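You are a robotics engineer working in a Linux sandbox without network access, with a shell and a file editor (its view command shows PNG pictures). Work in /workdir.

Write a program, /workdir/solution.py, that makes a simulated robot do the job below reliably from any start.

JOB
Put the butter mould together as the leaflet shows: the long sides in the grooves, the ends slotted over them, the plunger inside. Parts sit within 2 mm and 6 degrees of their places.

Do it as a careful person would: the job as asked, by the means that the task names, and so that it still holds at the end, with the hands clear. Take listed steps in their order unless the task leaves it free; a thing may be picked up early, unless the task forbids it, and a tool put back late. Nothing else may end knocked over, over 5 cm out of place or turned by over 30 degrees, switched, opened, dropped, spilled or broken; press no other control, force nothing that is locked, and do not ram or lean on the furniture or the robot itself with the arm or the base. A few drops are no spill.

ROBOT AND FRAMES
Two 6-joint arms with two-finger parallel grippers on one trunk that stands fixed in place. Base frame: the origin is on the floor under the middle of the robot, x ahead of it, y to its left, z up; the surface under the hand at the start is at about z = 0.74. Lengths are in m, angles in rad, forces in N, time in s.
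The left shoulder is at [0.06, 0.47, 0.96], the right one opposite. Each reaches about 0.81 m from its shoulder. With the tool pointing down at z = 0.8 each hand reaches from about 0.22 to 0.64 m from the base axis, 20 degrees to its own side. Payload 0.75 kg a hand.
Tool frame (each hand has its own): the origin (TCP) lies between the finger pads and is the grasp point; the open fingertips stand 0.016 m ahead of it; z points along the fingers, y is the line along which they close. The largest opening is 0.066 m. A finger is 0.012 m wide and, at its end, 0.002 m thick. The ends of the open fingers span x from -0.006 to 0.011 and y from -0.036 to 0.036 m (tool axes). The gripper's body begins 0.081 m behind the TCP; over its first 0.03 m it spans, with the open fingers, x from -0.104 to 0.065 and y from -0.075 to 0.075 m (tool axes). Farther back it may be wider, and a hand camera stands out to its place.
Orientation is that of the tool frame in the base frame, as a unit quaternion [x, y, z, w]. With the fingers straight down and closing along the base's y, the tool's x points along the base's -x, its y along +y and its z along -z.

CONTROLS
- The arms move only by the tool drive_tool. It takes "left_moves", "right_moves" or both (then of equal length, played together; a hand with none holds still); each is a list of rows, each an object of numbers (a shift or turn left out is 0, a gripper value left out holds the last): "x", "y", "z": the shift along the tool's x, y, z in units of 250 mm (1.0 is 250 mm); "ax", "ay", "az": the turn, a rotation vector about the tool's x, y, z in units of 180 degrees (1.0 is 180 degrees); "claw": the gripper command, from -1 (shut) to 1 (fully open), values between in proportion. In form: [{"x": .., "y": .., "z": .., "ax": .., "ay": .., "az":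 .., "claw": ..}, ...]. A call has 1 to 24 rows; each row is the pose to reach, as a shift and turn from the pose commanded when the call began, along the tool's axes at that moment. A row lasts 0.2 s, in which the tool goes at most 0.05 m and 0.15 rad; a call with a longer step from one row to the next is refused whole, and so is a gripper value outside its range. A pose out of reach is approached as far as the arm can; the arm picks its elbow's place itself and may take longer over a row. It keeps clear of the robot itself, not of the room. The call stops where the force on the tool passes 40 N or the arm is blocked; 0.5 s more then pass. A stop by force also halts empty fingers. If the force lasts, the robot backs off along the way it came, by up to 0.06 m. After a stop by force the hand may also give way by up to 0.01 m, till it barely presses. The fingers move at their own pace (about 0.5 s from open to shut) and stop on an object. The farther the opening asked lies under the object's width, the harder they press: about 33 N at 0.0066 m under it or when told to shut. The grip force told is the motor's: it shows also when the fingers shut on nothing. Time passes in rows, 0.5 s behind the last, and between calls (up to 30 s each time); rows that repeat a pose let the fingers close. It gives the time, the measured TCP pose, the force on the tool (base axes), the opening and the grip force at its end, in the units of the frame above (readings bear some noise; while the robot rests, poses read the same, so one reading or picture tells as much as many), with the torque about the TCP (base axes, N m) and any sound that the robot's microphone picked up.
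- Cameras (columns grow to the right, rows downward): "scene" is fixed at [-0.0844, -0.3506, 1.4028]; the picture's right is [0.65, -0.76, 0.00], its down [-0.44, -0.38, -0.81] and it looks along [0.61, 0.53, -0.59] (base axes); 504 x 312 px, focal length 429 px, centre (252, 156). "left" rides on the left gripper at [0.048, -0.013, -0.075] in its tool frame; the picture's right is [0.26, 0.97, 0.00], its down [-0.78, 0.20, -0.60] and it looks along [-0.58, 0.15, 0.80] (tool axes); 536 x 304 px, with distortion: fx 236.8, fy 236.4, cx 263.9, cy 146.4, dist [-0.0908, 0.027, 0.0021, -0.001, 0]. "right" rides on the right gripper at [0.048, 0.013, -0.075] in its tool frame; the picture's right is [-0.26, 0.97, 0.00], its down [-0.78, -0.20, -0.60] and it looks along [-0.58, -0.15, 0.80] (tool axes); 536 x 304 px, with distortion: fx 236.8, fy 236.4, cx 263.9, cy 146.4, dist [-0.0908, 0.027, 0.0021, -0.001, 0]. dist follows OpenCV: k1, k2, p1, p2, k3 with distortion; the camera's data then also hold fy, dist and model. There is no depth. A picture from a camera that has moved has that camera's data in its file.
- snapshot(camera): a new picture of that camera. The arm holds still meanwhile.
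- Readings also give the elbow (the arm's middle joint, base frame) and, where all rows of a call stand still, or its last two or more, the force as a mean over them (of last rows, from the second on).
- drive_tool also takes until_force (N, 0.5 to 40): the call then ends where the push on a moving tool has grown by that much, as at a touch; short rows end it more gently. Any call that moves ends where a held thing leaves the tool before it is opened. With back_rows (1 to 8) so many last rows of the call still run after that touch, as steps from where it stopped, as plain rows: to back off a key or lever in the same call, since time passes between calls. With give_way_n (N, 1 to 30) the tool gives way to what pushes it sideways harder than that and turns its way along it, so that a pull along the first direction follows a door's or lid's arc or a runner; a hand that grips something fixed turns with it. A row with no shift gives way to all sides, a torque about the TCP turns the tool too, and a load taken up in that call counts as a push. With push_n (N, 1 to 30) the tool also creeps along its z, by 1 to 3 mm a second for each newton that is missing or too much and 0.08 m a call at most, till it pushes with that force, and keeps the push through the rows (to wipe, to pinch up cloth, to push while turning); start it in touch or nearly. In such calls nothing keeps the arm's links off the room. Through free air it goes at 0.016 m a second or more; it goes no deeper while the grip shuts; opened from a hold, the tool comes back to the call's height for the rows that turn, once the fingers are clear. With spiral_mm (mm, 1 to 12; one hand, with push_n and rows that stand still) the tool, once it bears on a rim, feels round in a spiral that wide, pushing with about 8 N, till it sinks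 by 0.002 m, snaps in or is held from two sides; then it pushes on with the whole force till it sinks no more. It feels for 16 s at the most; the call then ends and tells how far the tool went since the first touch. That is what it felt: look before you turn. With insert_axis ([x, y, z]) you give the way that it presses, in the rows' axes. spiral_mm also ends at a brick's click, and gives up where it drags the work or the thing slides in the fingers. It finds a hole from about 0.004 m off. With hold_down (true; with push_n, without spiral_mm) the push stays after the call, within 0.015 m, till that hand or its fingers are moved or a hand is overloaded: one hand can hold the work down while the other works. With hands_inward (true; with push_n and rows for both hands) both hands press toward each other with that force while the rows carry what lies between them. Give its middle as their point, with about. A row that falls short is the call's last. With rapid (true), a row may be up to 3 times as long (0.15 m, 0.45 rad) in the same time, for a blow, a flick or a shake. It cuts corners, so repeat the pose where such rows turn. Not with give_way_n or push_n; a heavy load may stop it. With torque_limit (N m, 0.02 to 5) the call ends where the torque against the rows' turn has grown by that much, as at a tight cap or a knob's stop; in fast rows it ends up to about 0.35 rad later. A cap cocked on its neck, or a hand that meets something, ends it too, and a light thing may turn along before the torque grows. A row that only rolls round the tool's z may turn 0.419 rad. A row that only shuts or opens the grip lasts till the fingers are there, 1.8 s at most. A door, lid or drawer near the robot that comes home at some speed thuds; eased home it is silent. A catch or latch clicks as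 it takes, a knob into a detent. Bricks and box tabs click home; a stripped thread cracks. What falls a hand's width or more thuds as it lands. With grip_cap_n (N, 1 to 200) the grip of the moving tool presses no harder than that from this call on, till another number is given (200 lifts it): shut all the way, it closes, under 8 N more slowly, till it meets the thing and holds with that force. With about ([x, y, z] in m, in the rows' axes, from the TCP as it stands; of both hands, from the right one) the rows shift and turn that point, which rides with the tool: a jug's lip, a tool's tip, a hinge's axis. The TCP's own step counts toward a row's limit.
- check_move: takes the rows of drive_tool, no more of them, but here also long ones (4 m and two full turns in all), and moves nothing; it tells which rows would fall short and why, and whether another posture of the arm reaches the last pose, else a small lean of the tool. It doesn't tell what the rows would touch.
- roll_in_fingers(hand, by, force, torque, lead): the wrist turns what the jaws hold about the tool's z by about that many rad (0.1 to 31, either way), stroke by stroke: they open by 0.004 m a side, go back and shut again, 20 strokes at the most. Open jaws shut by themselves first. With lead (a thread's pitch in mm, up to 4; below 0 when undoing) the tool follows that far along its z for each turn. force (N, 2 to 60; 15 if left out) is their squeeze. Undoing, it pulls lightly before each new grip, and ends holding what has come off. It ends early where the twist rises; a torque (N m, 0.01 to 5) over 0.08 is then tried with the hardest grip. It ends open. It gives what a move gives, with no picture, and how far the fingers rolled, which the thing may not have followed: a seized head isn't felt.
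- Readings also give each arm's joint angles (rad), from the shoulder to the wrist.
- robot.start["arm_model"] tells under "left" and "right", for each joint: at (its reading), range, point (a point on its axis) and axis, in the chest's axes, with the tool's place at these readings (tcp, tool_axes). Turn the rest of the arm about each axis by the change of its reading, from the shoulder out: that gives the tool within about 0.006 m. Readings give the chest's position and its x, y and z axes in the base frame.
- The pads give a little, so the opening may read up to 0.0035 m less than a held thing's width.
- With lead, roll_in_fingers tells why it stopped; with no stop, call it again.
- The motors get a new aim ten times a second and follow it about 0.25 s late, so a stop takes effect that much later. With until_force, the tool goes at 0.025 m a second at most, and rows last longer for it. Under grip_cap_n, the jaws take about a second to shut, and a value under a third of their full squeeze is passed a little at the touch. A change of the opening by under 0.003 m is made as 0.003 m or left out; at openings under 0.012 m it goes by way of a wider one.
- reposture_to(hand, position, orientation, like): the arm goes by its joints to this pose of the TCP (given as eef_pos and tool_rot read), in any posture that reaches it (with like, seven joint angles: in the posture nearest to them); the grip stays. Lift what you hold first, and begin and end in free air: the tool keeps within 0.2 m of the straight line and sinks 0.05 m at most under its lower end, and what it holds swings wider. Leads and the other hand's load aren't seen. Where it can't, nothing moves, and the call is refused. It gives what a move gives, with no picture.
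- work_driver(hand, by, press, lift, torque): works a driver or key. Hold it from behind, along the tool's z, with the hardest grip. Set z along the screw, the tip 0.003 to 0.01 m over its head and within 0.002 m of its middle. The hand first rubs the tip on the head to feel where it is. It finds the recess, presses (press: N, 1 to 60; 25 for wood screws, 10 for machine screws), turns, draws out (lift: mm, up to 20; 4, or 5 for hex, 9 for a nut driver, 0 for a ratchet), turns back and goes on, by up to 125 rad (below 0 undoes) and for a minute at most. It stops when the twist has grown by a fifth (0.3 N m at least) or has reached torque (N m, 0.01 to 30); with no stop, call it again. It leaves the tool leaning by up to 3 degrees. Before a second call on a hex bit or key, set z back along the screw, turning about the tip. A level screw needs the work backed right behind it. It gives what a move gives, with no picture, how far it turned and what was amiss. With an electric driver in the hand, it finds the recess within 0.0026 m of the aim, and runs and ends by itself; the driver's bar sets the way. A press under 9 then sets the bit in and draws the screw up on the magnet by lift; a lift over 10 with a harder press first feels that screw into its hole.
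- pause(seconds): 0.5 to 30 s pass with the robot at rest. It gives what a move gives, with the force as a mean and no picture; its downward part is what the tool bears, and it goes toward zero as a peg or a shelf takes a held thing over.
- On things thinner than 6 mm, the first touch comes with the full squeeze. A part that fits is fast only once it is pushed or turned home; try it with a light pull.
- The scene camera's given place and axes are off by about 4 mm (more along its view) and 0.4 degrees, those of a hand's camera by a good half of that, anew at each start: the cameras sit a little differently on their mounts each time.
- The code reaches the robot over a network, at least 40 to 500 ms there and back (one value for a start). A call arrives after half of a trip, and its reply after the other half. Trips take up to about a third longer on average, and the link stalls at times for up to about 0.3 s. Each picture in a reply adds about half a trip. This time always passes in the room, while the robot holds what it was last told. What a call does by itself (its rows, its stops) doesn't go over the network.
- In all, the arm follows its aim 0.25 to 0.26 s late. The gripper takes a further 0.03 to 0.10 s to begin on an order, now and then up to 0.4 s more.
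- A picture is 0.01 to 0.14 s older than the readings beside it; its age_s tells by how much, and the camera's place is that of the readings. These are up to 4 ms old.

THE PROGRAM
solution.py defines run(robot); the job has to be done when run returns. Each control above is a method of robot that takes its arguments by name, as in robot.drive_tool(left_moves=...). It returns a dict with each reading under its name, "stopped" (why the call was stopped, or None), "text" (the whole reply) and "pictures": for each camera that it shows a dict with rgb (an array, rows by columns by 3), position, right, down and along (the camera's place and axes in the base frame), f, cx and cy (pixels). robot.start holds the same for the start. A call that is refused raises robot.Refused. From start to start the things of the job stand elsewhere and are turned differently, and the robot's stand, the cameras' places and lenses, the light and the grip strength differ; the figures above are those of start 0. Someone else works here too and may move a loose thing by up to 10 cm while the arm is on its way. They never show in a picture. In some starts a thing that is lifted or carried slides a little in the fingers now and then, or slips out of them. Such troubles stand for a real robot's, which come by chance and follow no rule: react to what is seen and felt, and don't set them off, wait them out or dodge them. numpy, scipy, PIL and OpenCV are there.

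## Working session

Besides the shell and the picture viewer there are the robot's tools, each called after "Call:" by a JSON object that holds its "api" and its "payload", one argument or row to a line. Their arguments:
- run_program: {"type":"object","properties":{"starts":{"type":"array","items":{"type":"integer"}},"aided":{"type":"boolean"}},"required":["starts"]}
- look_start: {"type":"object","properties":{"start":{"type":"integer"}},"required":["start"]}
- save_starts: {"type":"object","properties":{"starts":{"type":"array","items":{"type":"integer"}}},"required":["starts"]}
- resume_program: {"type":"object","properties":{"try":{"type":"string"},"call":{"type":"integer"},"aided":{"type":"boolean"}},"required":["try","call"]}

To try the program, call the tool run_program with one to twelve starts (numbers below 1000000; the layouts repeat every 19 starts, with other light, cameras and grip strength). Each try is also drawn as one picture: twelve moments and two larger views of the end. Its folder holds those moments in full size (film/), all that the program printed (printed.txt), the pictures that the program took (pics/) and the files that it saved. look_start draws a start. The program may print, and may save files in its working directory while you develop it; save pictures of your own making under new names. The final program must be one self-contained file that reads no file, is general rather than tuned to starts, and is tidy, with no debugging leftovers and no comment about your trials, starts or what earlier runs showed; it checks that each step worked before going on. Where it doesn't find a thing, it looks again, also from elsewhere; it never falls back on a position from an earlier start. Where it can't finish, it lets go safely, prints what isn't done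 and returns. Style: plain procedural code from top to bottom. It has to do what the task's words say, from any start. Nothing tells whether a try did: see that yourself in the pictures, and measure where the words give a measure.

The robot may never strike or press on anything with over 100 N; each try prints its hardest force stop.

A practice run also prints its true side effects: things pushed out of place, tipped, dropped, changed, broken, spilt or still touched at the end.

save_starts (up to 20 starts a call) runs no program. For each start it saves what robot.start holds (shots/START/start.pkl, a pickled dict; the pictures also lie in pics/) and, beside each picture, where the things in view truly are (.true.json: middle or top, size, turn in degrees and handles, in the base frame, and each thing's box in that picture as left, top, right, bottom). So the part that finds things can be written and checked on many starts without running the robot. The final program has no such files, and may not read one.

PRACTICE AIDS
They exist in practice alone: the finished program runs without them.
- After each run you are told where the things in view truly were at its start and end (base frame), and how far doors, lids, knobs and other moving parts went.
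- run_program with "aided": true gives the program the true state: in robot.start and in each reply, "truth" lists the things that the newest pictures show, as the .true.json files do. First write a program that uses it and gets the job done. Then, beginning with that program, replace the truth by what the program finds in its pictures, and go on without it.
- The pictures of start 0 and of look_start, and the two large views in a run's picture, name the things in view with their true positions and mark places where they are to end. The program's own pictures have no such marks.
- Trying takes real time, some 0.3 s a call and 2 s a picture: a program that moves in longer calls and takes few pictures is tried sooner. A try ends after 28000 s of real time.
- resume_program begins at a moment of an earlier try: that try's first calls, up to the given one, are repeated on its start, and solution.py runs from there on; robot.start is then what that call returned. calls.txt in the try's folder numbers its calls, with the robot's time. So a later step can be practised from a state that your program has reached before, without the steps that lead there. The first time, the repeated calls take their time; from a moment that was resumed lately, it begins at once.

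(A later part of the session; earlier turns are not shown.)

```bash
cd /workdir && sed -n 331,561p src/p3.py
```

```text
        errors = arm["errors"] + gain @ (to_vector(inv(seen) @ fit["pose"]) + slope @ (errors - arm["errors"]))
    rest = np.eye(24) - gain @ slope
    arm["spread"] = rest @ arm["spread"] @ rest.T + gain @ fit["spread"] @ gain.T
    pose = thing["pose"] @ from_vector(errors[ANCHOR])
    thing["pose"] = pose if thing["astray"] else pose @ shift(z=TABLE_Z - pose[2, 3])
    arm["errors"] = np.r_[errors[:ANCHOR.start], np.zeros(6)]


def centre_fingers(arm, point):
    """A Kalman update of the camera's mount from a point, in the camera's frame, midway between the fingers."""
    def aside(errors):
        return carry(arm["mount"] @ from_vector(errors[MOUNT]), point)[1]

    slope = np.array([aside(arm["errors"] + nudge) - aside(arm["errors"]) for nudge in 1e-6 * np.eye(24)]) / 1e-6
    gain = arm["spread"] @ slope / (slope @ arm["spread"] @ slope + (0.2 * MM) ** 2)
    gain[ANCHOR] = 0
    arm["errors"] = arm["errors"] - gain * aside(arm["errors"])
    rest = np.eye(24) - np.outer(gain, slope)
    arm["spread"] = rest @ arm["spread"] @ rest.T + np.outer(gain, gain) * (0.2 * MM) ** 2


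def fit_thing(cell, arm, view, name, start=None):
    """Fits a thing with all that stands on it. While fallen parts may cover the base, only its outline counts."""
    if name == "base" and lost_parts(cell) + fallen_on_base(cell):
        view = dict(view, valid=view["valid"] & grow(view["table"], 14))
    guess, slope = expected_sight(arm, arm["errors"], cell["things"][name]["pose"])
    spread = slope @ arm["spread"] @ slope.T
    fit = fit_edges(view, shape_of(cell, name), guess, spread, bodies_around(cell, name, true_camera(arm)),
                    start=start)
    off = to_vector(inv(guess) @ fit["pose"])
    fit["surprise"] = np.sqrt(off @ inv(spread) @ off)
    fit["merit"] = fit["match"] * (fit["support"] > 20 and fit["surprise"] < 5)
    return fit


def sight(cell, arm, view, name):
    """Measures a thing on the table in this view, also if it has been moved. Tells whether it was found."""
    thing, camera, shape = cell["things"][name], true_camera(arm), shape_of(cell, name)
    drop_anchor([other_arm(cell, arm)], name)
    if arm["anchor"] != name:
        loosen(cell, arm, name, 8 * MM, (4 if thing["astray"] else 2) * DEG)
    before, spread, others = thing["pose"], arm["spread"].copy(), bodies_around(cell, name, camera)
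    fit = fit_thing(cell, arm, view, name)
    if fit["merit"] < 0.87:
        near = search_near(view, camera, colour_evidence(view, others), shape, before, np.arange(-12, 13, 4) * DEG, 50)
        fit = max(fit, fit_thing(cell, arm, view, name, inv(camera) @ near[1]), key=lambda fit: fit["merit"])
    if fit["merit"] < 0.8:
        loosen(cell, arm, name, *((20 * MM, 15 * DEG) if thing["astray"] else (0.2, 1.0)))
        rest = shift(*-carry(before, middle_of(shape))[:2], -TABLE_Z) @ before
        for _, pose in [near] + search_table(view, camera, shape, others, rest)[:2]:
            thing["pose"] = pose if pose[:3, 0] @ before[:3, 0] > 0 else pose @ HALF_TURN
            elsewhere = fit_thing(cell, arm, view, name)
            if elsewhere["merit"] > max(0.75, fit["merit"] + 0.1):
                fit = elsewhere
                break
        else:
            thing["pose"], arm["spread"] = before, spread
    if fit["merit"] > 0.55:
        calibrate(arm, thing, fit)
    return fit["merit"] > 0.55


def measure_part(cell, arm, view, name, spread, slides, pivot=np.eye(4)):
    """Fits one part by itself, in the camera's frame: where it should be or, if that is clearly better, after one
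    of the slides. The spread and the slides are given in the pivot's frame."""
    camera, shape = true_camera(arm), SHAPES[cell["things"][name]["kind"]]
    expected, others = inv(camera) @ pose_of(cell, name), bodies_around(cell, name, camera)
    axes = np.kron(np.eye(2), pivot[:3, :3])
    axes[:3, 3:] = np.cross(pivot[:3, 3], pivot[:3, :3].T).T
    stay = fit_edges(view, shape, expected, axes @ spread @ axes.T, others, (5, 4, 3, 2.5))
    if stay["even"] < 0.87:
        loose = axes @ (spread + spread_of(1.5 * MM, 0, 4 * MM, 0.5 * DEG, 3 * DEG, 0.3 * DEG)) @ axes.T
        best = max((fit_edges(view, shape, expected @ pivot @ slide @ inv(pivot), loose, others) for slide in slides),
                   key=lambda fit: fit["even"])
        if best["even"] > max(stay["even"] + 0.15, 0.75) and best["support"] > stay["support"]:
            return dict(best, slid=True)
    return dict(stay, slid=False)


def search_upright(cell, view, camera, name, least_match=0.75):
    """Looks in this view for a thing that stands anywhere on the table. Gives its pose, or None."""
    shape, others, last = shape_of(cell, name), bodies_around(cell, name, camera), cell["things"][name]["last_seen"]
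    for score, pose in search_table(view, camera, shape, others)[:2]:
        reach = max(3, 4 * MM * view["focal"] / norm(pose[:3, 3] - camera[:3, 3]))
        fit = fit_edges(view, shape, inv(camera) @ pose, spread_of(0.01, 0.01, 0.003, 0.02, 0.02, 0.1), others,
                        (reach, reach, 3, 2.5, 2))
        if score > 0.35 and fit["match"] > least_match:
            pose, known = camera @ fit["pose"], 0 if last is None else yaw_of(last)
            return on_table(*pose[:2, 3], known + wrap(yaw_of(pose) - known, np.pi))
    return None


def ways_to_lie(kind):
    """How a fallen part may have come to rest: (roll, pitch, height of its foot)."""
    if kind == "plunger":
        ways = [(0, 0, 0), (102, 0, 0), (0, 118, 0), (25, 0, 0), (0, 20, 0), (75, 0, 0), (0, 0, 22), (102, 0, 22),
                (0, 0, 75), (20, 0, 55), (0, 15, 55)]
    else:
        ways = [(90, 0, 0), (90, 0, 22), (90, 0, 72), (90, 15, 0), (90, -15, 0), (0, 0, 8), (0, 15, 8), (30, 0, 0),
                (60, 0, 0), (120, 0, 0), (150, 0, 0), (60, 0, 22), (120, 0, 22), (0, 0, 18), (0, 0, 48), (0, 0, 75),
                (0, 25, 22), (0, 25, 60), (0, 45, 22)]
    return [resting(SHAPES[kind], turn("y", pitch * DEG) @ turn("x", roll * DEG), height * MM)
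            for roll, pitch, height in ways]


def search_astray(cell, view, camera, name, point, hints):
    """Looks in this view for a part that may lie anywhere and anyhow: by its colour, by its edges around the point,
    and at the poses hinted at. Gives the likeliest pose, or None."""
    kind = cell["things"][name]["kind"]
    shape, others, rests = SHAPES[kind], bodies_around(cell, name, camera), ways_to_lie(kind)
    by_colour = [item for rest in rests for item in search_table(view, camera, shape, others, rest)[:2]]
    starts = [pose for score, pose in by_colour if score > 0.3] + hints
    starts += [pose for _, pose in scan_edges(view, camera, shape, others, rests, point)[:35]]
    starts += [thing["last_seen"] for thing in cell["things"].values()
               if thing["kind"] == kind and thing["last_seen"] is not None]
    overturn = shift(*middle_of(shape)) @ turn("x", np.pi) @ shift(*-middle_of(shape))
    evidence, found = colour_evidence(view, others), []
    for start, flip in product(starts, [np.eye(4)] if kind == "plunger" else [np.eye(4), overturn]):
        fit = {"pose": inv(camera) @ start @ flip}
        for reaches in ((10, 10, 7, 5), (5, 4, 3, 2.5)):
            fit = fit_edges(view, shape, fit["pose"], spread_of([10 * MM] * 3, [10 * DEG] * 3), others, reaches)
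        pose = camera @ fit["pose"]
        foot = heights(shape, pose).min() - TABLE_Z
        rests = abs(foot) < 10 * MM or (0 < foot < 0.09 and clearance(cell, name, pose) < 30 * MM)
        buried = inside(carry(fit["pose"], (shape["points"] + middle_of(shape)) / 2), others).mean() > 0.4
        if rests and not buried and fit["even"] > 0.75 and fit["support"] > 20:
            colours = slide_shape(view, evidence, shape, fit["pose"], 1)[0]
            found.append((fit["even"] + fit["match"] + colours / 4 + min(fit["support"], 60) / 100, pose))
    return max(found, key=lambda item: item[0])[1] if found else None


def survey(cell, names):
    """Looks for these things with the scene camera."""
    for arm in cell["arms"].values():
        park(arm)
    picture = cell["robot"].snapshot(camera="scene")["pictures"]["scene"]
    view = make_view(picture)
    for name in names:
        pose = search_upright(cell, view, camera_pose(picture), name, 0.55)
        if pose is not None:
            put_on(cell, name, None, pose)


def facing(arm, pose):
    """The pose, or the same turned by half, whichever has its x axis toward the arm's shoulder."""
    return pose if pose[:2, 0] @ (SHOULDER[arm["hand"]] - pose[:3, 3])[:2] > 0 else pose @ HALF_TURN


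def reaches(arm, tool, rise=0.0):
    return norm(wrist_of(arm["hand"], shift(z=rise) @ tool)) < REACH


def strain(arm, tool):
    """How near the pose takes the arm to the end of its reach or of a wrist joint's range: 1 at the very end."""
    roll, bend, spin = joints_for(arm["hand"], tool)[3:]
    out = norm(wrist_of(arm["hand"], tool))
    return max(abs(out - 0.39) / (REACH - 0.39), abs(roll) / 2.8, abs(bend - 1.2) / 0.9, abs(spin) / 2.8)


def viewpoint(arm, point, heading, distance):
    """A tool pose that shows the point clear of the fingers, from the heading's side as far as the arm allows."""
    x, y, _ = SHOULDER[arm["hand"]] - point
    for share in (1, 0.75, 0.5, 0.25, 0):
        for lean in np.arange(0, 46 - 30 * share, 5) * DEG:
            tool = turn("z", np.arctan2(y, x) + share * wrap(heading - np.arctan2(y, x))) @ POINT_DOWN
            tool = tool @ turn("y", -lean)
            tool[:3, 3] = point - carry(tool @ arm["mount"], distance * np.array([0, -0.18, 0.984]))
            if reaches(arm, tool):
                return tool
    return tool


def view_from_above(cell, arm, point, distance, swing=0.0):
    """Takes a picture of the point, from the shoulder's side or so far round from there."""
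    x, y, _ = SHOULDER[arm["hand"]] - point
    laden = bool(things_on(cell, arm["hand"]))
    park(other_arm(cell, arm))
    travel(arm, viewpoint(arm, point, np.arctan2(y, x) + swing, max(distance, 0.31 * laden)), None if laden else WIDEST)
    return take_view(cell, arm)


def nearest_arm(cell, point):
    return cell["arms"]["left" if point[1] > 0 else "right"]


def search_around(cell, name, point, distance, swing, hints):
    """Looks for the thing in a picture of this point. Gives its pose, or None."""
    arm = nearest_arm(cell, point)
    view = view_from_above(cell, arm, np.array(point), distance, swing)
    if is_part(cell["things"][name]):
        return search_astray(cell, view, true_camera(arm), name, point, hints)
    return search_upright(cell, view, true_camera(arm), name)


def alike(shape, a, b):
    """Whether two poses put the shape in about the same place, whichever way round."""
    middle = middle_of(shape)
    return norm(carry(a, middle) - carry(b, middle)) < 25 * MM and abs(np.diag(inv(a) @ b)).min() > 0.9


def locate(cell, name):
    """If the thing's place isn't known, looks for it where it was last, at the base and all over the table. Other
    parts' edges and the leaflet's drawings can look like it, so a find has to be borne out from another side."""
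    thing, shape = cell["things"][name], shape_of(cell, name)
    if thing["pose"] is not None:
        return
    stops = [(x, y, 0.36, 0) for x, y in ((0.5, 0.15), (0.52, 0.55), (0.55, -0.15), (0.34, 0.3), (0.34, -0.05),
                                          (0.6, 0.35), (0.34, 0.62))]
    for spot, swings in ((cell["things"]["base"]["pose"], [0]), (thing["last_seen"], [0, 0.9, -0.9])):
        stops = [(*spot[:2, 3], 0.27, swing) for swing in swings if spot is not None] + stops
    for x, y, distance, swing in stops:
        pose = search_around(cell, name, (x, y, TABLE_Z + 0.05), distance, swing, [])
        for other_side in [side for side in (0.9, -0.9, 0) if side != swing and pose is not None]:
            again = search_around(cell, name, carry(pose, middle_of(shape)), 0.27, other_side, [pose])
            if again is not None and alike(shape, pose, again):
                put_on(cell, name, None, again, astray=is_part(thing))
                say("NOTE found", name, fmt(again))
                return
            pose = pose if again is None else again
    raise RuntimeError(f"the {name} wasn't found")


def look_at(cell, arm, name):
    """Measures a thing with the hand's camera and gives the view. Looks again, also from elsewhere, if need be."""
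    for swing, distance in ((0, 0.24), (0.7, 0.3), (-0.7, 0.3), (0, 0.24)):
        expected = carry(pose_of(cell, name), middle_of(shape_of(cell, name)))
        view = view_from_above(cell, arm, expected, distance, swing)
        found = sight(cell, arm, view, name)
        if found and norm(carry(pose_of(cell, name), middle_of(shape_of(cell, name))) - expected) < 20 * MM:
            return view
    return lose(cell, name)
```

```bash
cd /workdir && cat src/p4.py
```

```text
# ---------------------------------------------------------------- choosing a grip

GRIPS = {"long": shift(20 * MM, 0, LONG_HEIGHT - 18 * MM), "end": shift(z=END_HEIGHT - 18 * MM),
         "plunger": shift(z=71 * MM)}
# What the fingers span when they take a part from its top, and from its side.
WIDTHS = {"long": (THICK, LONG_HEIGHT), "end": (THICK, END_HEIGHT), "plunger": (KNOB, STEM)}
# Where the base or a draining block is held to draw it: middle, width and gripping height of the strip between a
# groove and the outer side, or of the long side that stands in that groove.
HANDLES = {"base": (53.1 * MM, 28.8 * MM, 33 * MM), "block": (41.8 * MM, 16.5 * MM, 29 * MM),
           "long": (GROOVE_Y, THICK, 57 * MM)}


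def list_grips(kind):
    """The ways to take a part, the best first, as (cost, the tool's pose in the part's frame). The tool leans
    where the arm's reach calls for it. Grips from the side are for a part that has fallen."""
    if kind == "plunger":
        spins = [turn("z", angle * DEG) for angle in range(0, 360, 15)]
        tops = [(0.16 * (abs(spin[0, 0]) > 0.01), spin @ GRIPS[kind]) for spin in spins]
        sides = [spin @ shift(0, -3 * MM, 36 * MM) @ turn("x", -np.pi / 2) @ ACROSS for spin in spins]
    else:
        spins, (usual, _, height) = (np.eye(4), HALF_TURN), GRIPS[kind][:3, 3]
        tops = [(0.7 * (x != usual) + abs(x - usual), spin @ shift(x, 0, height))
                for spin, x in product(spins, MM * np.array([0, 20, -20, 38, -38]))]
        sides = [spin @ shift(x, 2 * MM, WIDTHS[kind][1] / 2) @ turn("x", -np.pi / 2)
                 for spin, x in product(spins, MM * np.array([17, -17, 43, -43]))]
    grips = []
    for lean in np.arange(0, 37, 3) * DEG:
        tool = POINT_DOWN @ turn("y", -lean)
        grips += [(cost + lean, top @ tool) for cost, top in tops]
        grips += [(2 + lean + 10 * norm(tips[:2, 3]), tips @ spin @ tool @ shift(z=-FINGERTIP))
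                  for tips, spin in product(sides, (np.eye(4), HALF_TURN))]
    return sorted(grips, key=lambda item: item[0])


ALL_GRIPS = {kind: list_grips(kind) for kind in GRIPS}


def from_side(grip):
    return grip[2, 2] > -0.68


def width_at(kind, grip):
    return WIDTHS[kind][int(from_side(grip))]


def opening_for(kind, grip):
    return min(width_at(kind, grip) + 23 * MM, WIDEST)


def toward_shoulder(arm, tool):
    """The cosine of the angle, seen from above, between the tool's x axis and the way to the shoulder."""
    way = (SHOULDER[arm["hand"]] - tool[:3, 3])[:2]
    return tool[:2, 0] @ way / norm(way)


def plan_part_grip(arm, kind, pose, bodies=()):
    """The best (cost, grip) with which the arm gets at the part without touching the bodies; or (inf, None)."""
    for cost, grip in ALL_GRIPS[kind]:
        tool = pose @ grip
        steep, turned = -tool[2, 2], toward_shoulder(arm, tool)
        if (steep > np.cos(50 * DEG) and turned >= 0 and reaches(arm, tool, 30 * MM) and strain(arm, tool) < 1
                and not collides(hand_points(tool, opening_for(kind, grip)), bodies)):
            return cost, grip
    return np.inf, None


def plan_grip(arm, pose, grip, most=36 * DEG):
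    """The tool's pose at a grip on an upright thing, leaning as little as the arm's reach allows; or None."""
    for lean in np.arange(0, most + DEG, 3 * DEG):
        tool = inv(pose) @ facing(arm, pose) @ grip @ POINT_DOWN @ turn("y", -lean)
        if reaches(arm, pose @ tool, 30 * MM):
            return tool
    return None


def best_hand(cell, name):
    """The arm that gets at the part best, and its grip, which is None if there is no way. A part that comes up
    on its side has to change hands, and is wanted in the left."""
    kind, pose, bodies = cell["things"][name]["kind"], pose_of(cell, name), bodies_around(cell, name)
    left, right = (plan_part_grip(arm, kind, pose, bodies) for arm in cell["arms"].values())
    if right[1] is None:
        return cell["arms"]["left"] if left[1] is not None else nearest_arm(cell, pose[:3, 3]), left[1]
    if right[0] + (-0.2 if from_side(right[1]) else 0.28) < left[0]:
        return cell["arms"]["right"], right[1]
    return cell["arms"]["left"], left[1]


def grip_on(cell, arm, name):
    """The tool's pose in the frame of the part that it holds."""
    return inv(true_mount(arm) @ cell["things"][name]["pose"])


# ---------------------------------------------------------------- handling the things

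def close_in(cell, arm, name, grip, opening, sideways=1.5 * MM):
    """Brings the open hand to the grip on a thing, measuring the thing again on the way."""
    planned = pose_of(cell, name)
    travel(arm, planned @ grip @ shift(z=-65 * MM), opening)
    for attempt in range(12):
        if not sight(cell, arm, take_view(cell, arm), name) or apart(pose_of(cell, name), planned)[0] > 12 * MM:
            raise RuntimeError(f"the {name} has moved")
        target = pose_of(cell, name) @ grip
        off = to_vector(inv(target) @ true_tool(arm)) / (1 + 0.1 * attempt)
        if norm(off[:3]) < 2 * MM and abs(off[1]) < sideways and norm(off[3:]) < 1.2 * DEG:
            return
        settle(arm, target, -60 * MM * target[:3, 2], 0.5)
    raise RuntimeError(f"the hand didn't get to its place at the {name}")


def shut_on(arm, name, width):
    set_fingers(arm, 0)
    if abs(arm["opening"] - width) > 4.5 * MM:
        raise RuntimeError(f"the fingers missed the {name}")


def let_go(arm, opening):
    relax(arm)
    set_fingers(arm, opening)
    move(arm, true_tool(arm, "goal") @ shift(z=-55 * MM), step=10 * MM)


def holds(arm):
    return arm["opening"] > 5 * MM


def view_with(cell, arm, name):
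    """A view from the hand that should be holding the part."""
    if not holds(arm):
        raise RuntimeError(f"the {name} isn't in the fingers")
    return take_view(cell, arm)


def check_hold(cell, arm, view, name, fresh=False):
    """Measures the part in the fingers if the grip is fresh or the part has slid. Tells whether it was seen."""
    spread = spread_of([0.3 * MM] * 3, 0.3 * DEG, 0.2 * DEG, 0.3 * DEG)
    if fresh:
        spread += spread_of([MM] * 3, 0, DEG, 0) + spread_of(0, 0, 0, 0.7 * DEG, 0, 4 * DEG) * (name == "plunger")
    for others in ([(0, 0)], [(-8, 0), (8, 0), (0, -6), (0, 6)]):
        slides = [shift(x * MM, 0, z * MM) @ turn("y", pitch * DEG) for x, pitch in others for z in range(-4, 21, 4)]
        fit = measure_part(cell, arm, view, name, spread, slides, grip_on(cell, arm, name))
        if fit["even"] > 0.6:
            if fresh or fit["slid"]:
                cell["things"][name]["pose"] = fit["pose"]
            return True
    return False


def grasp(cell, arm, name, grip, pose):
    """Shuts the fingers on the part at that pose. They centre it, and square up a board."""
    off = to_vector(inv(true_tool(arm)) @ pose @ grip)
    off[[1] if name == "plunger" else [1, 3, 5]] = 0
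    shut_on(arm, name, width_at(cell["things"][name]["kind"], grip))
    put_on(cell, name, arm["hand"], true_tool(arm) @ from_vector(off) @ inv(grip))
    cell["things"][name].update(tries=0, pinches=0)


def lift(cell, arm, name):
    """Lifts the part that has just been grasped, and measures how it sits in the fingers."""
    move(arm, shift(z=40 * MM) @ true_tool(arm, "goal"), step=8 * MM)
    seen, grip = check_hold(cell, arm, view_with(cell, arm, name), name, fresh=True), grip_on(cell, arm, name)
    if seen and name != "plunger" and not from_side(grip):
        centre_fingers(arm, carry(cell["things"][name]["pose"], grip[:3, 3] * [1, 0, 1]))


def pick_up(cell, arm, name, grip):
    """Takes the part with the tool at this pose in its frame. At a part on its side the fingertips feel their
    way down to what it lies on."""
    thing = cell["things"][name]
    target = (thing["pose"] if thing["on"] else np.eye(4)) @ grip
    if from_side(grip):
        close_in(cell, arm, thing["on"] or name, target @ shift(z=-7 * MM), opening_for(thing["kind"], grip), 0.8 * MM)
        move(arm, true_tool(arm, "goal") @ shift(z=17 * MM), step=2 * MM)
        relax(arm)
    else:
        close_in(cell, arm, thing["on"] or name, target, opening_for(thing["kind"], grip))
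    grasp(cell, arm, name, grip, pose_of(cell, name))
    lift(cell, arm, name)


def drag(cell, arm, name, fits, farthest, widest_turn):
    """Takes hold of the base or a draining block and draws it, as little as will do, to where fits(pose)."""
    pose, kind = pose_of(cell, name), cell["things"][name]["kind"]
    side = np.sign(pose[:2, 1] @ (SHOULDER[arm["hand"]] - pose[:3, 3])[:2])
    if kind == "base" and any(side * cell["things"][part]["pose"][1, 3] > 0.02 for part in things_on(cell, name)):
        kind = "long"
    middle, width, height = HANDLES[kind]
    handle = shift(y=middle * side)
    grips = (plan_grip(arm, pose @ handle, shift(along, 0, height), most)
             for along, most in ((0, 0), (20 * MM, 0), (30 * MM, 36 * DEG)))
    grip = next((handle @ grip for grip in grips if grip is not None), None)
    x, y, _ = SHOULDER[arm["hand"]] - pose[:3, 3]
    room = min(clearance(cell, name, pose) - 2 * MM, 25 * MM)
    moves = product(np.arange(0, farthest + MM, 10 * MM), np.arange(-60, 61, 20) * DEG,
                    np.arange(-widest_turn, widest_turn + DEG, 5 * DEG))
    for far, way, twist in sorted(moves, key=lambda move: move[0] + 0.002 * abs(move[1]) + 0.1 * abs(move[2])):
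        step = far * np.array([np.cos(np.arctan2(y, x) + way), np.sin(np.arctan2(y, x) + way)])
        path = [shift(*step * share) @ pose @ turn("z", twist * share) for share in (0.25, 0.5, 0.75, 1)]
        if grip is not None and fits(path[-1]) and min(clearance(cell, name, spot) for spot in path) > room:
            break
    else:
        raise RuntimeError(f"the {name} can't be brought within reach")
    opening = width + (23 * MM if kind == "long" else 7 * MM)
    close_in(cell, arm, name, grip, opening)
    move(arm, true_tool(arm, "goal") @ shift(z=3 * MM), step=MM)
    shut_on(arm, name, width)
    held = inv(true_tool(arm)) @ pose_of(cell, name)
    move(arm, path[-1] @ inv(pose) @ true_tool(arm, "goal"), step=8 * MM)
    pose = true_tool(arm) @ held
    cell["things"][name]["pose"] = on_table(*pose[:2, 3], yaw_of(pose))
    loosen(cell, arm, name, 5 * MM, 2 * DEG)
    let_go(arm, opening)


def pull_clear(cell, arm, name):
    """Sets the shut fingertips on a fallen part that can't be gripped, and draws it toward open table."""
    shape, pose = shape_of(cell, name), pose_of(cell, name)
    middle = carry(pose, middle_of(shape))
    top = 1 - cast(np.array([[0, 0, 1.0]]), [(shape, inv(shift(*middle[:2], 1) @ POINT_DOWN) @ pose)])[0][0]
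    crowd = np.vstack([carry(body, other["points"]) for other, body in bodies_around(cell, name)])

    def unease(step):
        far = norm(middle + step - SHOULDER[arm["hand"]])
        return (np.exp(-norm((crowd - middle - step)[:, :2], axis=1) / 0.04).mean() + 10 * max(far - 0.5, 0) ** 2
                + 10 * max(0.33 - middle[0] - step[0], 0) ** 2)

    step = min((turn("z", way * DEG)[:3, 0] * 60 * MM for way in range(0, 360, 20)), key=unease)
    x, y, _ = SHOULDER[arm["hand"]] - middle
    spot = shift(*middle[:2], max(top, middle[2])) @ turn("z", np.arctan2(y, x))
    grip = plan_grip(arm, spot, np.eye(4), 45 * DEG)
    if grip is None:
        raise RuntimeError(f"the {name} is out of reach")
    tool = spot @ grip @ shift(z=-FINGERTIP)
    travel(arm, shift(z=25 * MM) @ tool, 0)
    move(arm, shift(z=-7 * MM) @ tool, shift(z=-10 * MM) @ shift(*step) @ tool, step=5 * MM)
    move(arm, shift(z=50 * MM) @ true_tool(arm, "goal"))
    forget(cell, name)


def free_spot(cell, arm, name, rest):
    """The roomiest spot where the arm can set its part down, resting like this, for the left hand to take."""
    grip, again = grip_on(cell, arm, name), GRIPS[cell["things"][name]["kind"]] @ POINT_DOWN
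    spots = []
    for x, y, swing in product(np.arange(0.30, 0.47, 0.02), np.arange(-0.1, 0.7, 0.025), (0, 0.6, -0.6)):
        heading = np.arctan2(SHOULDER[arm["hand"]][1] - y, SHOULDER[arm["hand"]][0] - x)
        spot = on_table(x, y, heading + swing - yaw_of(rest @ grip))
        if reaches(arm, spot @ rest @ grip, 0.06) and reaches(cell["arms"]["left"], spot @ again, 0.1):
            effort = 0.01 * abs(swing) + 0.02 * norm((spot - true_tool(arm))[:2, 3]) + 0.3 * max(0.36 - x, 0)
            spots.append((min(clearance(cell, name, spot @ rest), 0.07) - effort, spot @ rest))
    if not spots:
        raise RuntimeError(f"there is no spot to put the {name} on")
    return max(spots, key=lambda item: item[0])[1]


def put_down(cell, arm, name):
    """Stands the held part on the table, or lays it there if it is held from its side, and lets go of it."""
    kind, grip = cell["things"][name]["kind"], grip_on(cell, arm, name)
    rest = resting(SHAPES[kind], POINT_DOWN @ inv(grip)) if from_side(grip) else np.eye(4)
    spot = free_spot(cell, arm, name, rest)
    park(other_arm(cell, arm))
    travel(arm, shift(z=40 * MM) @ spot @ grip)
    check_hold(cell, arm, view_with(cell, arm, name), name)
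    settle(arm, shift(z=5 * MM) @ spot @ grip_on(cell, arm, name))
    move(arm, shift(z=-10 * MM) @ true_tool(arm, "goal"), step=2 * MM)
    pose = pose_of(cell, name)
    put_on(cell, name, None, pose if from_side(grip) else on_table(*pose[:2, 3], yaw_of(pose)), from_side(grip))
    let_go(arm, min(width_at(kind, grip) + 30 * MM, WIDEST))


def free_hands(cell):
    for arm in cell["arms"].values():
        for name in things_on(cell, arm["hand"]):
            put_down(cell, arm, name)


def plan_meeting(giver, taker, kind, held):
    """The part's pose and the taker's grip for a change of hands, with the two tools in a V between the arms."""
    busy = cKDTree(hand_points(held, width_at(kind, held)))
    plans = []
    for cost, grip in ALL_GRIPS[kind]:
        gap = busy.query(hand_points(grip, opening_for(kind, grip)))[0].min() if grip[2, 2] < -0.999 else 0
        for x, y, swing, tilt in product((0.34, 0.4), (-0.05, 0, 0.05), (-0.6, -0.3, 0, 0.3, 0.6), (-0.2, 0, 0.2)):
            if gap > 3 * MM:
                frame = turn("z", swing - np.sign(SHOULDER[giver["hand"]][1]) * np.pi / 2) @ turn("y", tilt)
                ways = np.array([held[:3, 2] - grip[:3, 2], -held[:3, 2] - grip[:3, 2]])
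                pose = from_vector(np.r_[0, 0, 0, Rotation.align_vectors(frame[:3, [0, 2]].T, ways)[0].as_rotvec()])
                pose = shift(x, y, 0.9) @ pose @ shift(*-grip[:3, 3])
                worst = max(strain(giver, pose @ held), strain(taker, pose @ grip),
                            strain(taker, pose @ grip @ shift(z=-0.14)))
                plans.append((max(worst, 0.8) + 0.1 * (worst + cost) - 20 * min(gap, 12 * MM), worst, pose, grip))
    plans = [plan for plan in plans if plan[1] < 1]
    return min(plans, key=lambda plan: plan[0])[2:] if plans else None


def hand_over(cell, giver, name):
    """Passes a part that is held from its side to the other hand, which takes it by its top."""
    taker, thing = other_arm(cell, giver), cell["things"][name]
    plan = plan_meeting(giver, taker, thing["kind"], grip_on(cell, giver, name))
    if plan is None:
        return put_down(cell, giver, name)
    pose, grip = plan
    opening, held = opening_for(thing["kind"], grip), thing["pose"]
    look_at(cell, taker, "base")
    park(taker)
    travel(giver, pose @ grip_on(cell, giver, name))
    put_on(cell, name, None, pose_of(cell, name), astray=True)
    try:
        travel(taker, thing["pose"] @ grip @ shift(z=-0.14), opening)
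        if not sight(cell, taker, take_view(cell, taker), name):
            raise RuntimeError(f"the {name} wasn't seen in the other hand")
        close_in(cell, taker, name, grip, opening)
    finally:
        pose = thing["pose"]
        thing.update(on=giver["hand"], pose=held, astray=False)
    grasp(cell, taker, name, grip, pose)
    let_go(giver, WIDEST)
    move(giver, true_tool(giver, "goal") @ shift(z=-60 * MM))
    park(giver)
    lift(cell, taker, name)


def find_on_block(cell, arm, view, name):
    """Notes how far a board has slid along its slot. One that leans in there counts as fallen."""
    thing = cell["things"][name]
    slides = [shift(x * MM) @ turn("x", roll * DEG) for x in range(-18, 19, 6) for roll in (0, -10, 10)]
    fit = measure_part(cell, arm, view, name, spread_of(MM, MM, 0.5 * MM, DEG, 0.3 * DEG, 0.5 * DEG), slides)
    pose = true_camera(arm) @ fit["pose"]
    if fit["even"] > 0.75 and pose[2, 2] < np.cos(5 * DEG):
        put_on(cell, name, None, pose, astray=True)
    elif fit["slid"]:
        thing["pose"] = thing["pose"] @ shift((inv(pose_of(cell, name)) @ pose)[0, 3])


def take(cell, name):
    """Picks the part up with the hand that gets at it best; if none does, draws it or its block to a better spot."""
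    thing = cell["things"][name]
    thing["tries"] += 1
    if thing["tries"] % 4 == 0:
        forget(cell, name)
    kind, holder = thing["kind"], thing["on"] or name
    free_hands(cell)
    locate(cell, holder)
    arm = best_hand(cell, name)[0]
    view = look_at(cell, arm, holder)
    if thing["on"] == kind + " rack":
        find_on_block(cell, arm, view, name)
    if thing["astray"]:
        for other in things_on(cell, None):
            if other != name and norm((pose_of(cell, other) - thing["pose"])[:2, 3]) < 0.17:
                sight(cell, arm, view, other)
    grip = plan_part_grip(arm, kind, pose_of(cell, name), bodies_around(cell, name))[1]
    say("GRIP", name, arm["hand"], None if grip is None else fmt(grip), "at", fmt(pose_of(cell, name)))
    if grip is not None:
        pick_up(cell, arm, name, grip)
    elif thing["on"] == kind + " rack":
        drag(cell, arm, holder, lambda spot: plan_part_grip(arm, kind, spot @ thing["pose"])[0] < 31 * DEG,
             40 * MM, 20 * DEG)
    elif best_hand(cell, name)[1] is None:
        pull_clear(cell, arm, name)


def sits_well(cell, name):
    """Whether the left hand holds the part at the usual spot, deep enough, and nearly straight down."""
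    thing = cell["things"][name]
    if thing["on"] != "left":
        return False
    grip, usual = grip_on(cell, cell["arms"]["left"], name), GRIPS[thing["kind"]]
    return (grip[2, 2] < -np.cos(25 * DEG) and grip[2, 3] < usual[2, 3] + 15 * MM
            and abs(grip[0, 3] * np.sign(grip[0, 0]) - usual[0, 3]) < 12 * MM)


def fetch(cell, name):
    """Gets the part into the left hand, by way of the other hand and the table if the first grip won't do."""
    for _ in range(10):
        arm = cell["arms"].get(cell["things"][name]["on"])
        if sits_well(cell, name):
            return
        if arm is None:
            take(cell, name)
        elif from_side(grip_on(cell, arm, name)):
            hand_over(cell, arm, name)
        else:
            put_down(cell, arm, name)
    raise RuntimeError(f"the {name} didn't come into the left hand")
```

```bash
cd /workdir && cat src/p5.py
```

```text
# ---------------------------------------------------------------- putting the mould together

PLACES = {"long": [shift(0, side * GROOVE_Y, BASE_TOP - GROOVE_DEPTH) for side in (1, -1)],
          "end": [shift(side * NOTCH_X, 0, BASE_TOP) @ ACROSS for side in (1, -1)],
          "plunger": [shift(z=BASE_TOP)]}
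# How far above its place a part meets what it goes into, and below which height it is caught in there.
MOUTHS = {"long": GROOVE_DEPTH, "end": 53 * MM, "plunger": 53 * MM}
CAUGHT = {"long": 5 * MM, "end": 48 * MM, "plunger": 45 * MM}
# Between which heights an end's notches and the long sides' notches run into each other.
ENGAGING = (22 * MM, 29.5 * MM)
# How far a part may be out of line before it is lowered: along it, across it, and turned.
ALLOWED = {"long": np.array([0.6 * MM, 0.35 * MM, 0.25 * DEG]), "end": np.array([0.6 * MM, 0.5 * MM, 0.4 * DEG]),
           "plunger": np.array([0.4 * MM, 0.6 * MM, 0.4 * DEG])}
# Between which heights a part is measured again on its way down: an end just before its notches engage.
LOOK_AGAIN = {"long": (0, 0), "end": (29 * MM, 37 * MM), "plunger": (6 * MM, 13 * MM)}
APPROACH = [((60 * MM, 70 * MM, travel), (50 * MM, 20 * MM, settle)),
            ((130 * MM, 50 * MM, travel), (40 * MM, 22 * MM, settle))]
# The aim for one attempt after the other: along the part, outward from the shoulder, and across it. A long side
# that rests on its groove's far end tips and so shows it; one that doesn't tip is aimed farther out.
AROUND = MM * np.array([(0, 0), (0, 1), (0, -1), (1, 0), (-1, 0), (0, 2), (0, -2), (0, 0)])
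AIMS = {"long": MM * np.array([(0.9, 0), (1.4, 0.4), (1.4, -0.4), (2.3, 0), (0.3, 0.5), (0.3, -0.5), (2.3, 0.6),
                               (2.3, -0.6)]),
        "end": 1.5 * AROUND, "plunger": 0.5 * AROUND}
# From which sides the mould is inspected, at first and on a second look; the first two views that show it count.
SWINGS = ((-85, 85, -45, 45), (-45, 45, -20, 20))
# How much farther ahead than they are an inspection sees the parts.
INSPECTION_BIAS = 0.35 * MM


def base_in_reach(arm, pose, spare=0.0):
    """Whether the arm reaches all the places straight down, with the base at this pose."""
    away = pose[:3, 3] - SHOULDER[arm["hand"]]
    pose = shift(*spare * away[:2] / norm(away[:2])) @ pose
    return all(reaches(arm, facing(arm, pose @ place) @ GRIPS[kind] @ POINT_DOWN, MOUTHS[kind] + 45 * MM)
               for kind in PLACES for place in PLACES[kind])


def bring_base(cell):
    """Draws the base nearer, till the left hand can work all over it."""
    left = cell["arms"]["left"]
    free_hands(cell)
    drag(cell, left, "base", lambda pose: base_in_reach(left, pose, 20 * MM), 0.25, 0)
    look_at(cell, left, "base")


def misplacement(place, pose):
    """The shift and turn of a part from its place; both ways round are alike."""
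    pose = inv(place) @ pose
    return to_vector(pose if pose[0, 0] > 0 else pose @ HALF_TURN)


def standing_out(kind, off):
    """How far above its place the higher end of a part stands."""
    return off[2] + abs(off[4]) * {"long": LONG_LENGTH, "end": END_LENGTH, "plunger": 0}[kind] / 2


def fitted(cell, kind):
    return [name for name in things_on(cell, "base") if cell["things"][name]["kind"] == kind]


def place_of(cell, name):
    thing = cell["things"][name]
    return min(PLACES[thing["kind"]], key=lambda place: norm(place[:2, 3] - thing["pose"][:2, 3]))


def held_off_place(cell, name, place):
    return misplacement(pose_of(cell, "base") @ place, pose_of(cell, name))


def measure_work(cell, name, over_mould=True):
    """Measures the base and the part in the left hand in one picture. With the mould behind it, the plunger
    shows too poorly for that."""
    arm, base = cell["arms"]["left"], pose_of(cell, "base")
    view = view_with(cell, arm, name)
    found = sight(cell, arm, view, "base")
    if name != "plunger" or not over_mould:
        check_hold(cell, arm, view, name, fresh=name == "plunger")
    if not found or apart(pose_of(cell, "base"), base)[0] > 15 * MM:
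        raise RuntimeError("the base has moved")


def mouth_of(cell, name, place):
    """The place, moved to suit the parts already on the base, and turned the way the left hand gets at it."""
    def middle(kind):
        return np.mean([cell["things"][part]["pose"][:2, 3] for part in fitted(cell, kind)], axis=0)

    arm, kind = cell["arms"]["left"], cell["things"][name]["kind"]
    if kind != "long":
        place = shift(middle("long" if kind == "end" else "end")[0], middle("long")[1]) @ place
    tool = pose_of(cell, "base") @ place @ grip_on(cell, arm, name)
    return place if toward_shoulder(arm, tool) >= 0 else place @ HALF_TURN


def tool_over(cell, name, mouth, height):
    """Where the left tool has to be for its part to stand so high over the mouth."""
    rise = shift(z=MOUTHS[cell["things"][name]["kind"]] + height)
    return pose_of(cell, "base") @ mouth @ rise @ grip_on(cell, cell["arms"]["left"], name)


def line_up(cell, name, mouth):
    """Brings the held part to rest just over its mouth, again and again till it is well in line."""
    kind = cell["things"][name]["kind"]

    def in_line(slack):
        off = held_off_place(cell, name, mouth)
        return (abs(off[[0, 1, 5]]) < slack * ALLOWED[kind]).all() and norm(off[3:5]) < slack * DEG

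    for count in range(12):
        settle(cell["arms"]["left"], tool_over(cell, name, mouth, 2.5 * MM))
        if count == 0 or in_line(1.4 + 0.17 * count):
            measure_work(cell, name)
            say("HOVER", count, held_off_place(cell, name, mouth) / np.repeat([MM, DEG], 3))
            if in_line(1 + 0.12 * count):
                return


def pace(kind, height):
    """For a part at this height: how far it is lowered in one step, and how far it may trail or drift aside before
    it counts as held up. Bearing down on the engaging notches would push the long sides over."""
    if kind == "end" and ENGAGING[0] < height < ENGAGING[1]:
        return 2 * MM, 3 * MM, 2.5 * MM
    return 4 * MM, 7 * MM if height < CAUGHT[kind] else 3.5 * MM, 5 * MM


def lower_in(cell, name, mouth):
    """Lowers the held part in short steps, steering it, till it is held up."""
    arm, kind = cell["arms"]["left"], cell["things"][name]["kind"]
    off, steered = held_off_place(cell, name, mouth), np.zeros(2)
    aim = off[2]
    while aim > -3 * MM:
        sink, most_lag, most_drift = pace(kind, off[2])
        if off[2] - aim > most_lag or norm(off[:2]) > most_drift:
            break
        if LOOK_AGAIN[kind][0] < off[2] < LOOK_AGAIN[kind][1]:
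            measure_work(cell, name)
            off, lag = held_off_place(cell, name, mouth), off[2] - aim
            aim, sink = off[2] - lag, 1.3 * MM if abs(off[:2]).max() > 1.2 * MM else sink
            say("LOOK", off / np.repeat([MM, DEG], 3))
        steer = np.clip(steered - 0.5 * off[:2] * (abs(off[:2]) > 0.6 * MM), -2 * MM, 2 * MM) - steered
        step = (pose_of(cell, "base") @ mouth)[:3, :3] @ np.r_[steer, -sink]
        move(arm, shift(*step) @ true_tool(arm, "goal"), step=2.5 * MM)
        off, aim, steered = held_off_place(cell, name, mouth), aim - sink, steered + steer
        say("DOWN %.1f" % (aim / MM), off / np.repeat([MM, DEG], 3), steered / MM)
    loosen(cell, arm, "base", 2 * MM, 0.5 * DEG)
    relax(arm)
    measure_work(cell, name)
    say("END", held_off_place(cell, name, mouth) / np.repeat([MM, DEG], 3))


def may_let_go(kind, off):
    """Whether the part is in. An end that is well in line slides home by itself once its notches engage."""
    if kind == "end" and ENGAGING[0] < off[2] < ENGAGING[1]:
        return abs(off[:2]).max() < 1.8 * MM
    return standing_out(kind, off) < {"long": 3, "end": 25, "plunger": 4}[kind] * MM and norm(off[:2]) < 4 * MM


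def fit_in(cell, name, place):
    """Puts the part that the left hand holds into its place. If it is held up, the next attempt is aimed a little
    aside; for a long side that has tipped into its groove, toward the end that went in."""
    arm, kind, mouth = cell["arms"]["left"], cell["things"][name]["kind"], mouth_of(cell, name, place)
    aims = [shift(*aim) for aim in AIMS[kind] * -np.sign(grip_on(cell, arm, name)[0, 0])]
    park(cell["arms"]["right"])
    for attempt in range(len(aims)):
        if attempt == 0 or name == "plunger":
            for back, height, go in APPROACH[name == "plunger"]:
                tool = tool_over(cell, name, mouth, height)
                go(arm, shift(*back * tool[:2, 0]) @ tool)
                measure_work(cell, name, back < 0.1)
        if not sits_well(cell, name) or not reaches(arm, tool_over(cell, name, mouth, 25 * MM)):
            put_down(cell, arm, name)
            raise RuntimeError(f"the {name} can't be put in with this grip")
        line_up(cell, name, mouth @ aims[0])
        lower_in(cell, name, mouth @ aims[0])
        off, pitch = held_off_place(cell, name, place), held_off_place(cell, name, mouth)[4]
        say("SEAT", name, "%.1f" % (standing_out(kind, off) / MM))
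        if may_let_go(kind, off):
            put_on(cell, name, "base", pose_of(cell, "base") @ place @ shift(*off[:2]))
            if off[2] > 4 * MM:
                say("NOTE let slide", off / np.repeat([MM, DEG], 3))
                set_fingers(arm, THICK + 4 * MM)
            let_go(arm, WIDTHS[kind][0] + 20 * MM)
            return
        eased = tool_over(cell, name, mouth, off[2] - MOUTHS[kind] + 4 * MM)
        move(arm, eased, tool_over(cell, name, mouth, 20 * MM), step=4 * MM)
        measure_work(cell, name)
        if kind == "long" and abs(pitch) > 1.2 * DEG:
            mouth = mouth @ shift(np.sign(pitch) * MM)
        else:
            aims.pop(0)
    raise RuntimeError(f"the {name} didn't go in")


def view_mould(cell, swings, distance):
    """Two views of the mould, each with the base's pose in it, fitted by the base's own edges alone."""
    arm, sights = cell["arms"]["left"], []
    spread = spread_of(MM, MM, 0.1 * MM, 0.05 * DEG, 0.05 * DEG, DEG)
    for swing in swings:
        view = view_from_above(cell, arm, pose_of(cell, "base")[:3, 3] + [0, 0, 0.04], distance, swing * DEG)
        if sight(cell, arm, view, "base"):
            base = inv(true_camera(arm)) @ pose_of(cell, "base")
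            parts = parts_seen(cell, base)
            sights.append((view, fit_edges(view, base_shape([]), base, spread, parts, (4, 4, 3, 2.5))["pose"]))
        if len(sights) == 2:
            return sights
    return lose(cell, "base")


def parts_seen(cell, base, without=None):
    """The parts on the base as (shape, pose in the camera's frame)."""
    parts = [cell["things"][name] for name in things_on(cell, "base") if name != without]
    return [(SHAPES[part["kind"]], base @ part["pose"]) for part in parts]


def fit_fitted(cell, sights, name, pose):
    """Fits a part near this pose on the base to the views in turn, the plunger by its knob. Gives how well it
    agrees with them, and its pose."""
    kind, scores = cell["things"][name]["kind"], []
    spread = spread_of(1.5 * MM, 1.5 * MM, 3 * MM, np.array([1, 2, 1]) * (0.1 if kind == "plunger" else 1) * DEG)
    for view, base in sights * 2:
        shape = knob_outline(view, base @ pose) if kind == "plunger" else SHAPES[kind]
        others = [(base_shape([]), base)] + parts_seen(cell, base, name)
        fit = fit_edges(view, shape, base @ pose, spread, others, (5, 4, 3, 2.5))
        pose, spread = inv(base) @ fit["pose"], fit["spread"] + spread_of([0.5 * MM] * 3, [0.05 * DEG] * 3)
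        scores.append(fit["even"])
    return np.mean(scores[len(sights):]), pose


def gauge(cell, sights, name):
    """Notes how the part sits in its place or, if it is lost, in an empty one. Tells whether it was seen there.
    A board that stands out, and that pressing won't bring home, counts as fallen."""
    thing = cell["things"][name]
    kind, middle = thing["kind"], shift(*middle_of(SHAPES[thing["kind"]]))
    places = [place_of(cell, name)] if thing["on"] else [place for its, place in empty_places(cell) if its == kind]
    for rise, place in product(np.arange(0, MOUTHS[kind], 6 * MM), places):
        score, pose = fit_fitted(cell, sights, name, place @ shift(z=rise))
        off = misplacement(place @ middle, pose @ middle)
        say("VIEW", name, "rise %.0f" % (rise / MM), "%.2f" % score, off / np.repeat([MM, DEG], 3))
        if score > 0.7 and norm(off[:2]) < 6 * MM:
            high = standing_out(kind, off) > 2.4 * MM
            say("INSPECT", name, off / np.repeat([MM, DEG], 3), "top %.1f" % (standing_out(kind, off) / MM), truth_on_base(cell, name, place))
            if high and (kind == "long" or (kind == "end" and (thing["pinches"] > 1 or off[2] > ENGAGING[0]))):
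                say("NOTE high board", name)
                put_on(cell, name, None, pose_of(cell, "base") @ pose, astray=True)
            else:
                pose = shift(z=max(2 * MM - off[2], 0)) @ pose if high else place @ shift(*off[:2])
                put_on(cell, name, "base", pose_of(cell, "base") @ pose)
            return True
    return False


def inspect(cell):
    """Measures the parts on the base. Looks again at one that doesn't show, before it counts as lost."""
    names = things_on(cell, "base")
    for swings in SWINGS:
        if names:
            sights = view_mould(cell, swings, 0.21)
            names = [name for name in names if not gauge(cell, sights, name)]
    for name in names:
        say("NOTE unseen", name)
        forget(cell, name)


def off_place(cell, name):
    pose = inv(pose_of(cell, "base")) @ shift(x=-INSPECTION_BIAS) @ pose_of(cell, name)
    return misplacement(place_of(cell, name), pose)[:3]


def needs_pinch(cell, name):
    """Whether an end stands out, or an end or the plunger is too far aside. The grooves centre the long sides."""
    thing, off = cell["things"][name], off_place(cell, name)
    aside = norm(off[:2]) > ((0.95 if name == "plunger" else 1.3) + 0.1 * thing["pinches"]) * MM
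    return {"long": False, "end": off[2] > MM or (aside and abs(off[1]) > 0.6 * MM), "plunger": aside}[thing["kind"]]


def true_up(cell, name):
    """Pinches an end or the plunger's knob right at its place, which draws it there, and presses it down."""
    arm, thing, off = cell["arms"]["left"], cell["things"][name], off_place(cell, name)
    place, opening = place_of(cell, name), WIDTHS[thing["kind"]][0] + 14 * MM
    if name == "plunger":
        spot, top = place @ turn("z", np.arctan2(off[0], -off[1])), GRIPS[name]
    else:
        spot, top = place, shift(z=END_HEIGHT + off[2] + 4 * MM)
    grip = plan_grip(arm, pose_of(cell, "base") @ spot, top)
    if grip is None:
        raise RuntimeError(f"the {name} is out of reach")
    say("NOTE true up", name, off / MM)
    thing["pinches"] += 1
    close_in(cell, arm, "base", spot @ grip, opening, 0.3 * MM)
    set_fingers(arm, 0)
    if off[2] > MM:
        move(arm, shift(z=-off[2] - 4 * MM) @ true_tool(arm, "goal"), step=1.5 * MM)
    thing["pose"] = place
    let_go(arm, opening)


def empty_places(cell):
    """The places still to be filled, in the leaflet's order."""
    return [(kind, place) for kind in PLACES for place in PLACES[kind]
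            if not any(place_of(cell, name) is place for name in fitted(cell, kind))]


def next_part(cell, kind):
    """Of the loose parts of this kind, the one to take first: one in a hand, one that is off its block and can be
    gripped, the nearer one on the block, and last a fallen one that is hemmed in."""
    def rank(name):
        holder = cell["things"][name]["on"]
        if holder in cell["arms"]:
            return -1
        locate(cell, holder or name)
        if holder == kind + " rack":
            return min(norm(pose_of(cell, name)[:3, 3] - point) for point in SHOULDER.values())
        return 0 if best_hand(cell, name)[1] is not None else 2

    return min((name for name, thing in cell["things"].items() if thing["kind"] == kind and thing["on"] != "base"),
               key=rank)


def find_lost(cell):
    """Looks for the lost parts: in the mould's empty places, twice since one may hide another, then elsewhere.
    The hand stays high, as one may stand on top of the mould."""
    free_hands(cell)
    sights = view_mould(cell, SWINGS[0], 0.27)
    for name in lost_parts(cell) * min(len(lost_parts(cell)), 2):
        if name in lost_parts(cell):
            gauge(cell, sights, name)
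    for name in lost_parts(cell):
        locate(cell, name)


def in_the_way(cell):
    """What has to come off the base before the work can go on: fallen parts, parts that belong after a missing
    one, and a plunger that hasn't gone down."""
    order, gaps = list(PLACES), empty_places(cell)
    too_soon = [name for kind in order[order.index(gaps[0][0]) + 1:] for name in fitted(cell, kind)] if gaps else []
    stuck = [name for name in fitted(cell, "plunger") if off_place(cell, name)[2] > MM]
    return fallen_on_base(cell) + too_soon + stuck


def next_step(cell):
    """Mends what the inspection has found amiss, or else puts the next part in. Tells whether there was need."""
    gaps, parts, clutter = empty_places(cell), things_on(cell, "base"), in_the_way(cell)
    askew = [name for kind in PLACES for name in fitted(cell, kind) if needs_pinch(cell, name)]
    if clutter:
        say("NOTE take off", clutter)
        fetch(cell, max(clutter, key=lambda name: heights(shape_of(cell, name), pose_of(cell, name)).max()))
        free_hands(cell)
    elif not gaps and not askew:
        return False
    elif not base_in_reach(cell["arms"]["left"], pose_of(cell, "base"), 0 if parts else 4 * MM):
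        bring_base(cell)
    elif askew and not things_on(cell, "left"):
        true_up(cell, askew[0])
    else:
        kind, place = gaps[0]
        name = next_part(cell, kind)
        fetch(cell, name)
        fit_in(cell, name, place)
    return True


def assemble(cell):
    """Takes one step after the other, each followed by an inspection, till all the parts sit well."""
    locate(cell, "base")
    look_at(cell, cell["arms"]["left"], "base")
    for _ in range(30):
        if lost_parts(cell):
            find_lost(cell)
        if not things_on(cell, "left") and not fallen_on_base(cell):
            inspect(cell)
        if not lost_parts(cell) and not next_step(cell):
            return
    raise RuntimeError("the parts don't sit well yet")


def recover(cell):
    """Notes what the hands have lost, frees the empty ones, and lifts both clear."""
    reply = cell["robot"].pause(seconds=1)
    for arm in cell["arms"].values():
        take_readings(arm, reply)
        for name in things_on(cell, arm["hand"]):
            if not holds(arm):
                forget(cell, name)
    for arm in sorted(cell["arms"].values(), key=lambda arm: len(things_on(cell, arm["hand"]))):
        if things_on(cell, arm["hand"]):
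            relax(arm)
        elif true_tool(arm)[2, 3] < TRAVEL_Z + 30 * MM:
            let_go(arm, min(arm["opening"] + 8 * MM, WIDEST))
        move(arm, raised(true_tool(arm), TRAVEL_Z))
        renew_aim(arm)


def start_afresh(cell):
    """Empties the hands and drops what is believed about fallen parts."""
    free_hands(cell)
    for name in things_on(cell, None):
        if cell["things"][name]["astray"]:
            forget(cell, name)


def persist(cell, step, attempts):
    """Does the step; after any trouble, recovers and tries again, afresh if the trouble is the same as before.
    Tells whether it got through."""
    troubles = []
    for _ in range(attempts):
        try:
            if troubles:
                recover(cell)
            if len(troubles) > 1 and troubles[-1] == troubles[-2]:
                start_afresh(cell)
            step(cell)
            return True
        except Exception as trouble:
            print("Trouble:", trouble)
            say("TROUBLE", trouble)
            troubles.append(str(trouble))
    return False


def first_look(cell):
    names = ["base", "long rack", "end rack", "plunger"]
    survey(cell, names)
    for name in names:
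        locate(cell, name)


def withdraw(cell):
    free_hands(cell)
    for arm in cell["arms"].values():
        park(arm)


def run(robot):
    cell = {"robot": robot, "things": make_things(), "arms": {hand: make_arm(robot, hand) for hand in SHOULDER}}
    persist(cell, first_look, 2)
    done = persist(cell, assemble, 16)
    persist(cell, withdraw, 3)
    if done:
        print("The mould is together.")
    elif empty_places(cell):
        print("Not done. Still to be put in:", ", ".join(kind for kind, _ in empty_places(cell)))
    else:
        print("Not done: the parts are in, but may be more than 2 mm from their places.")
```

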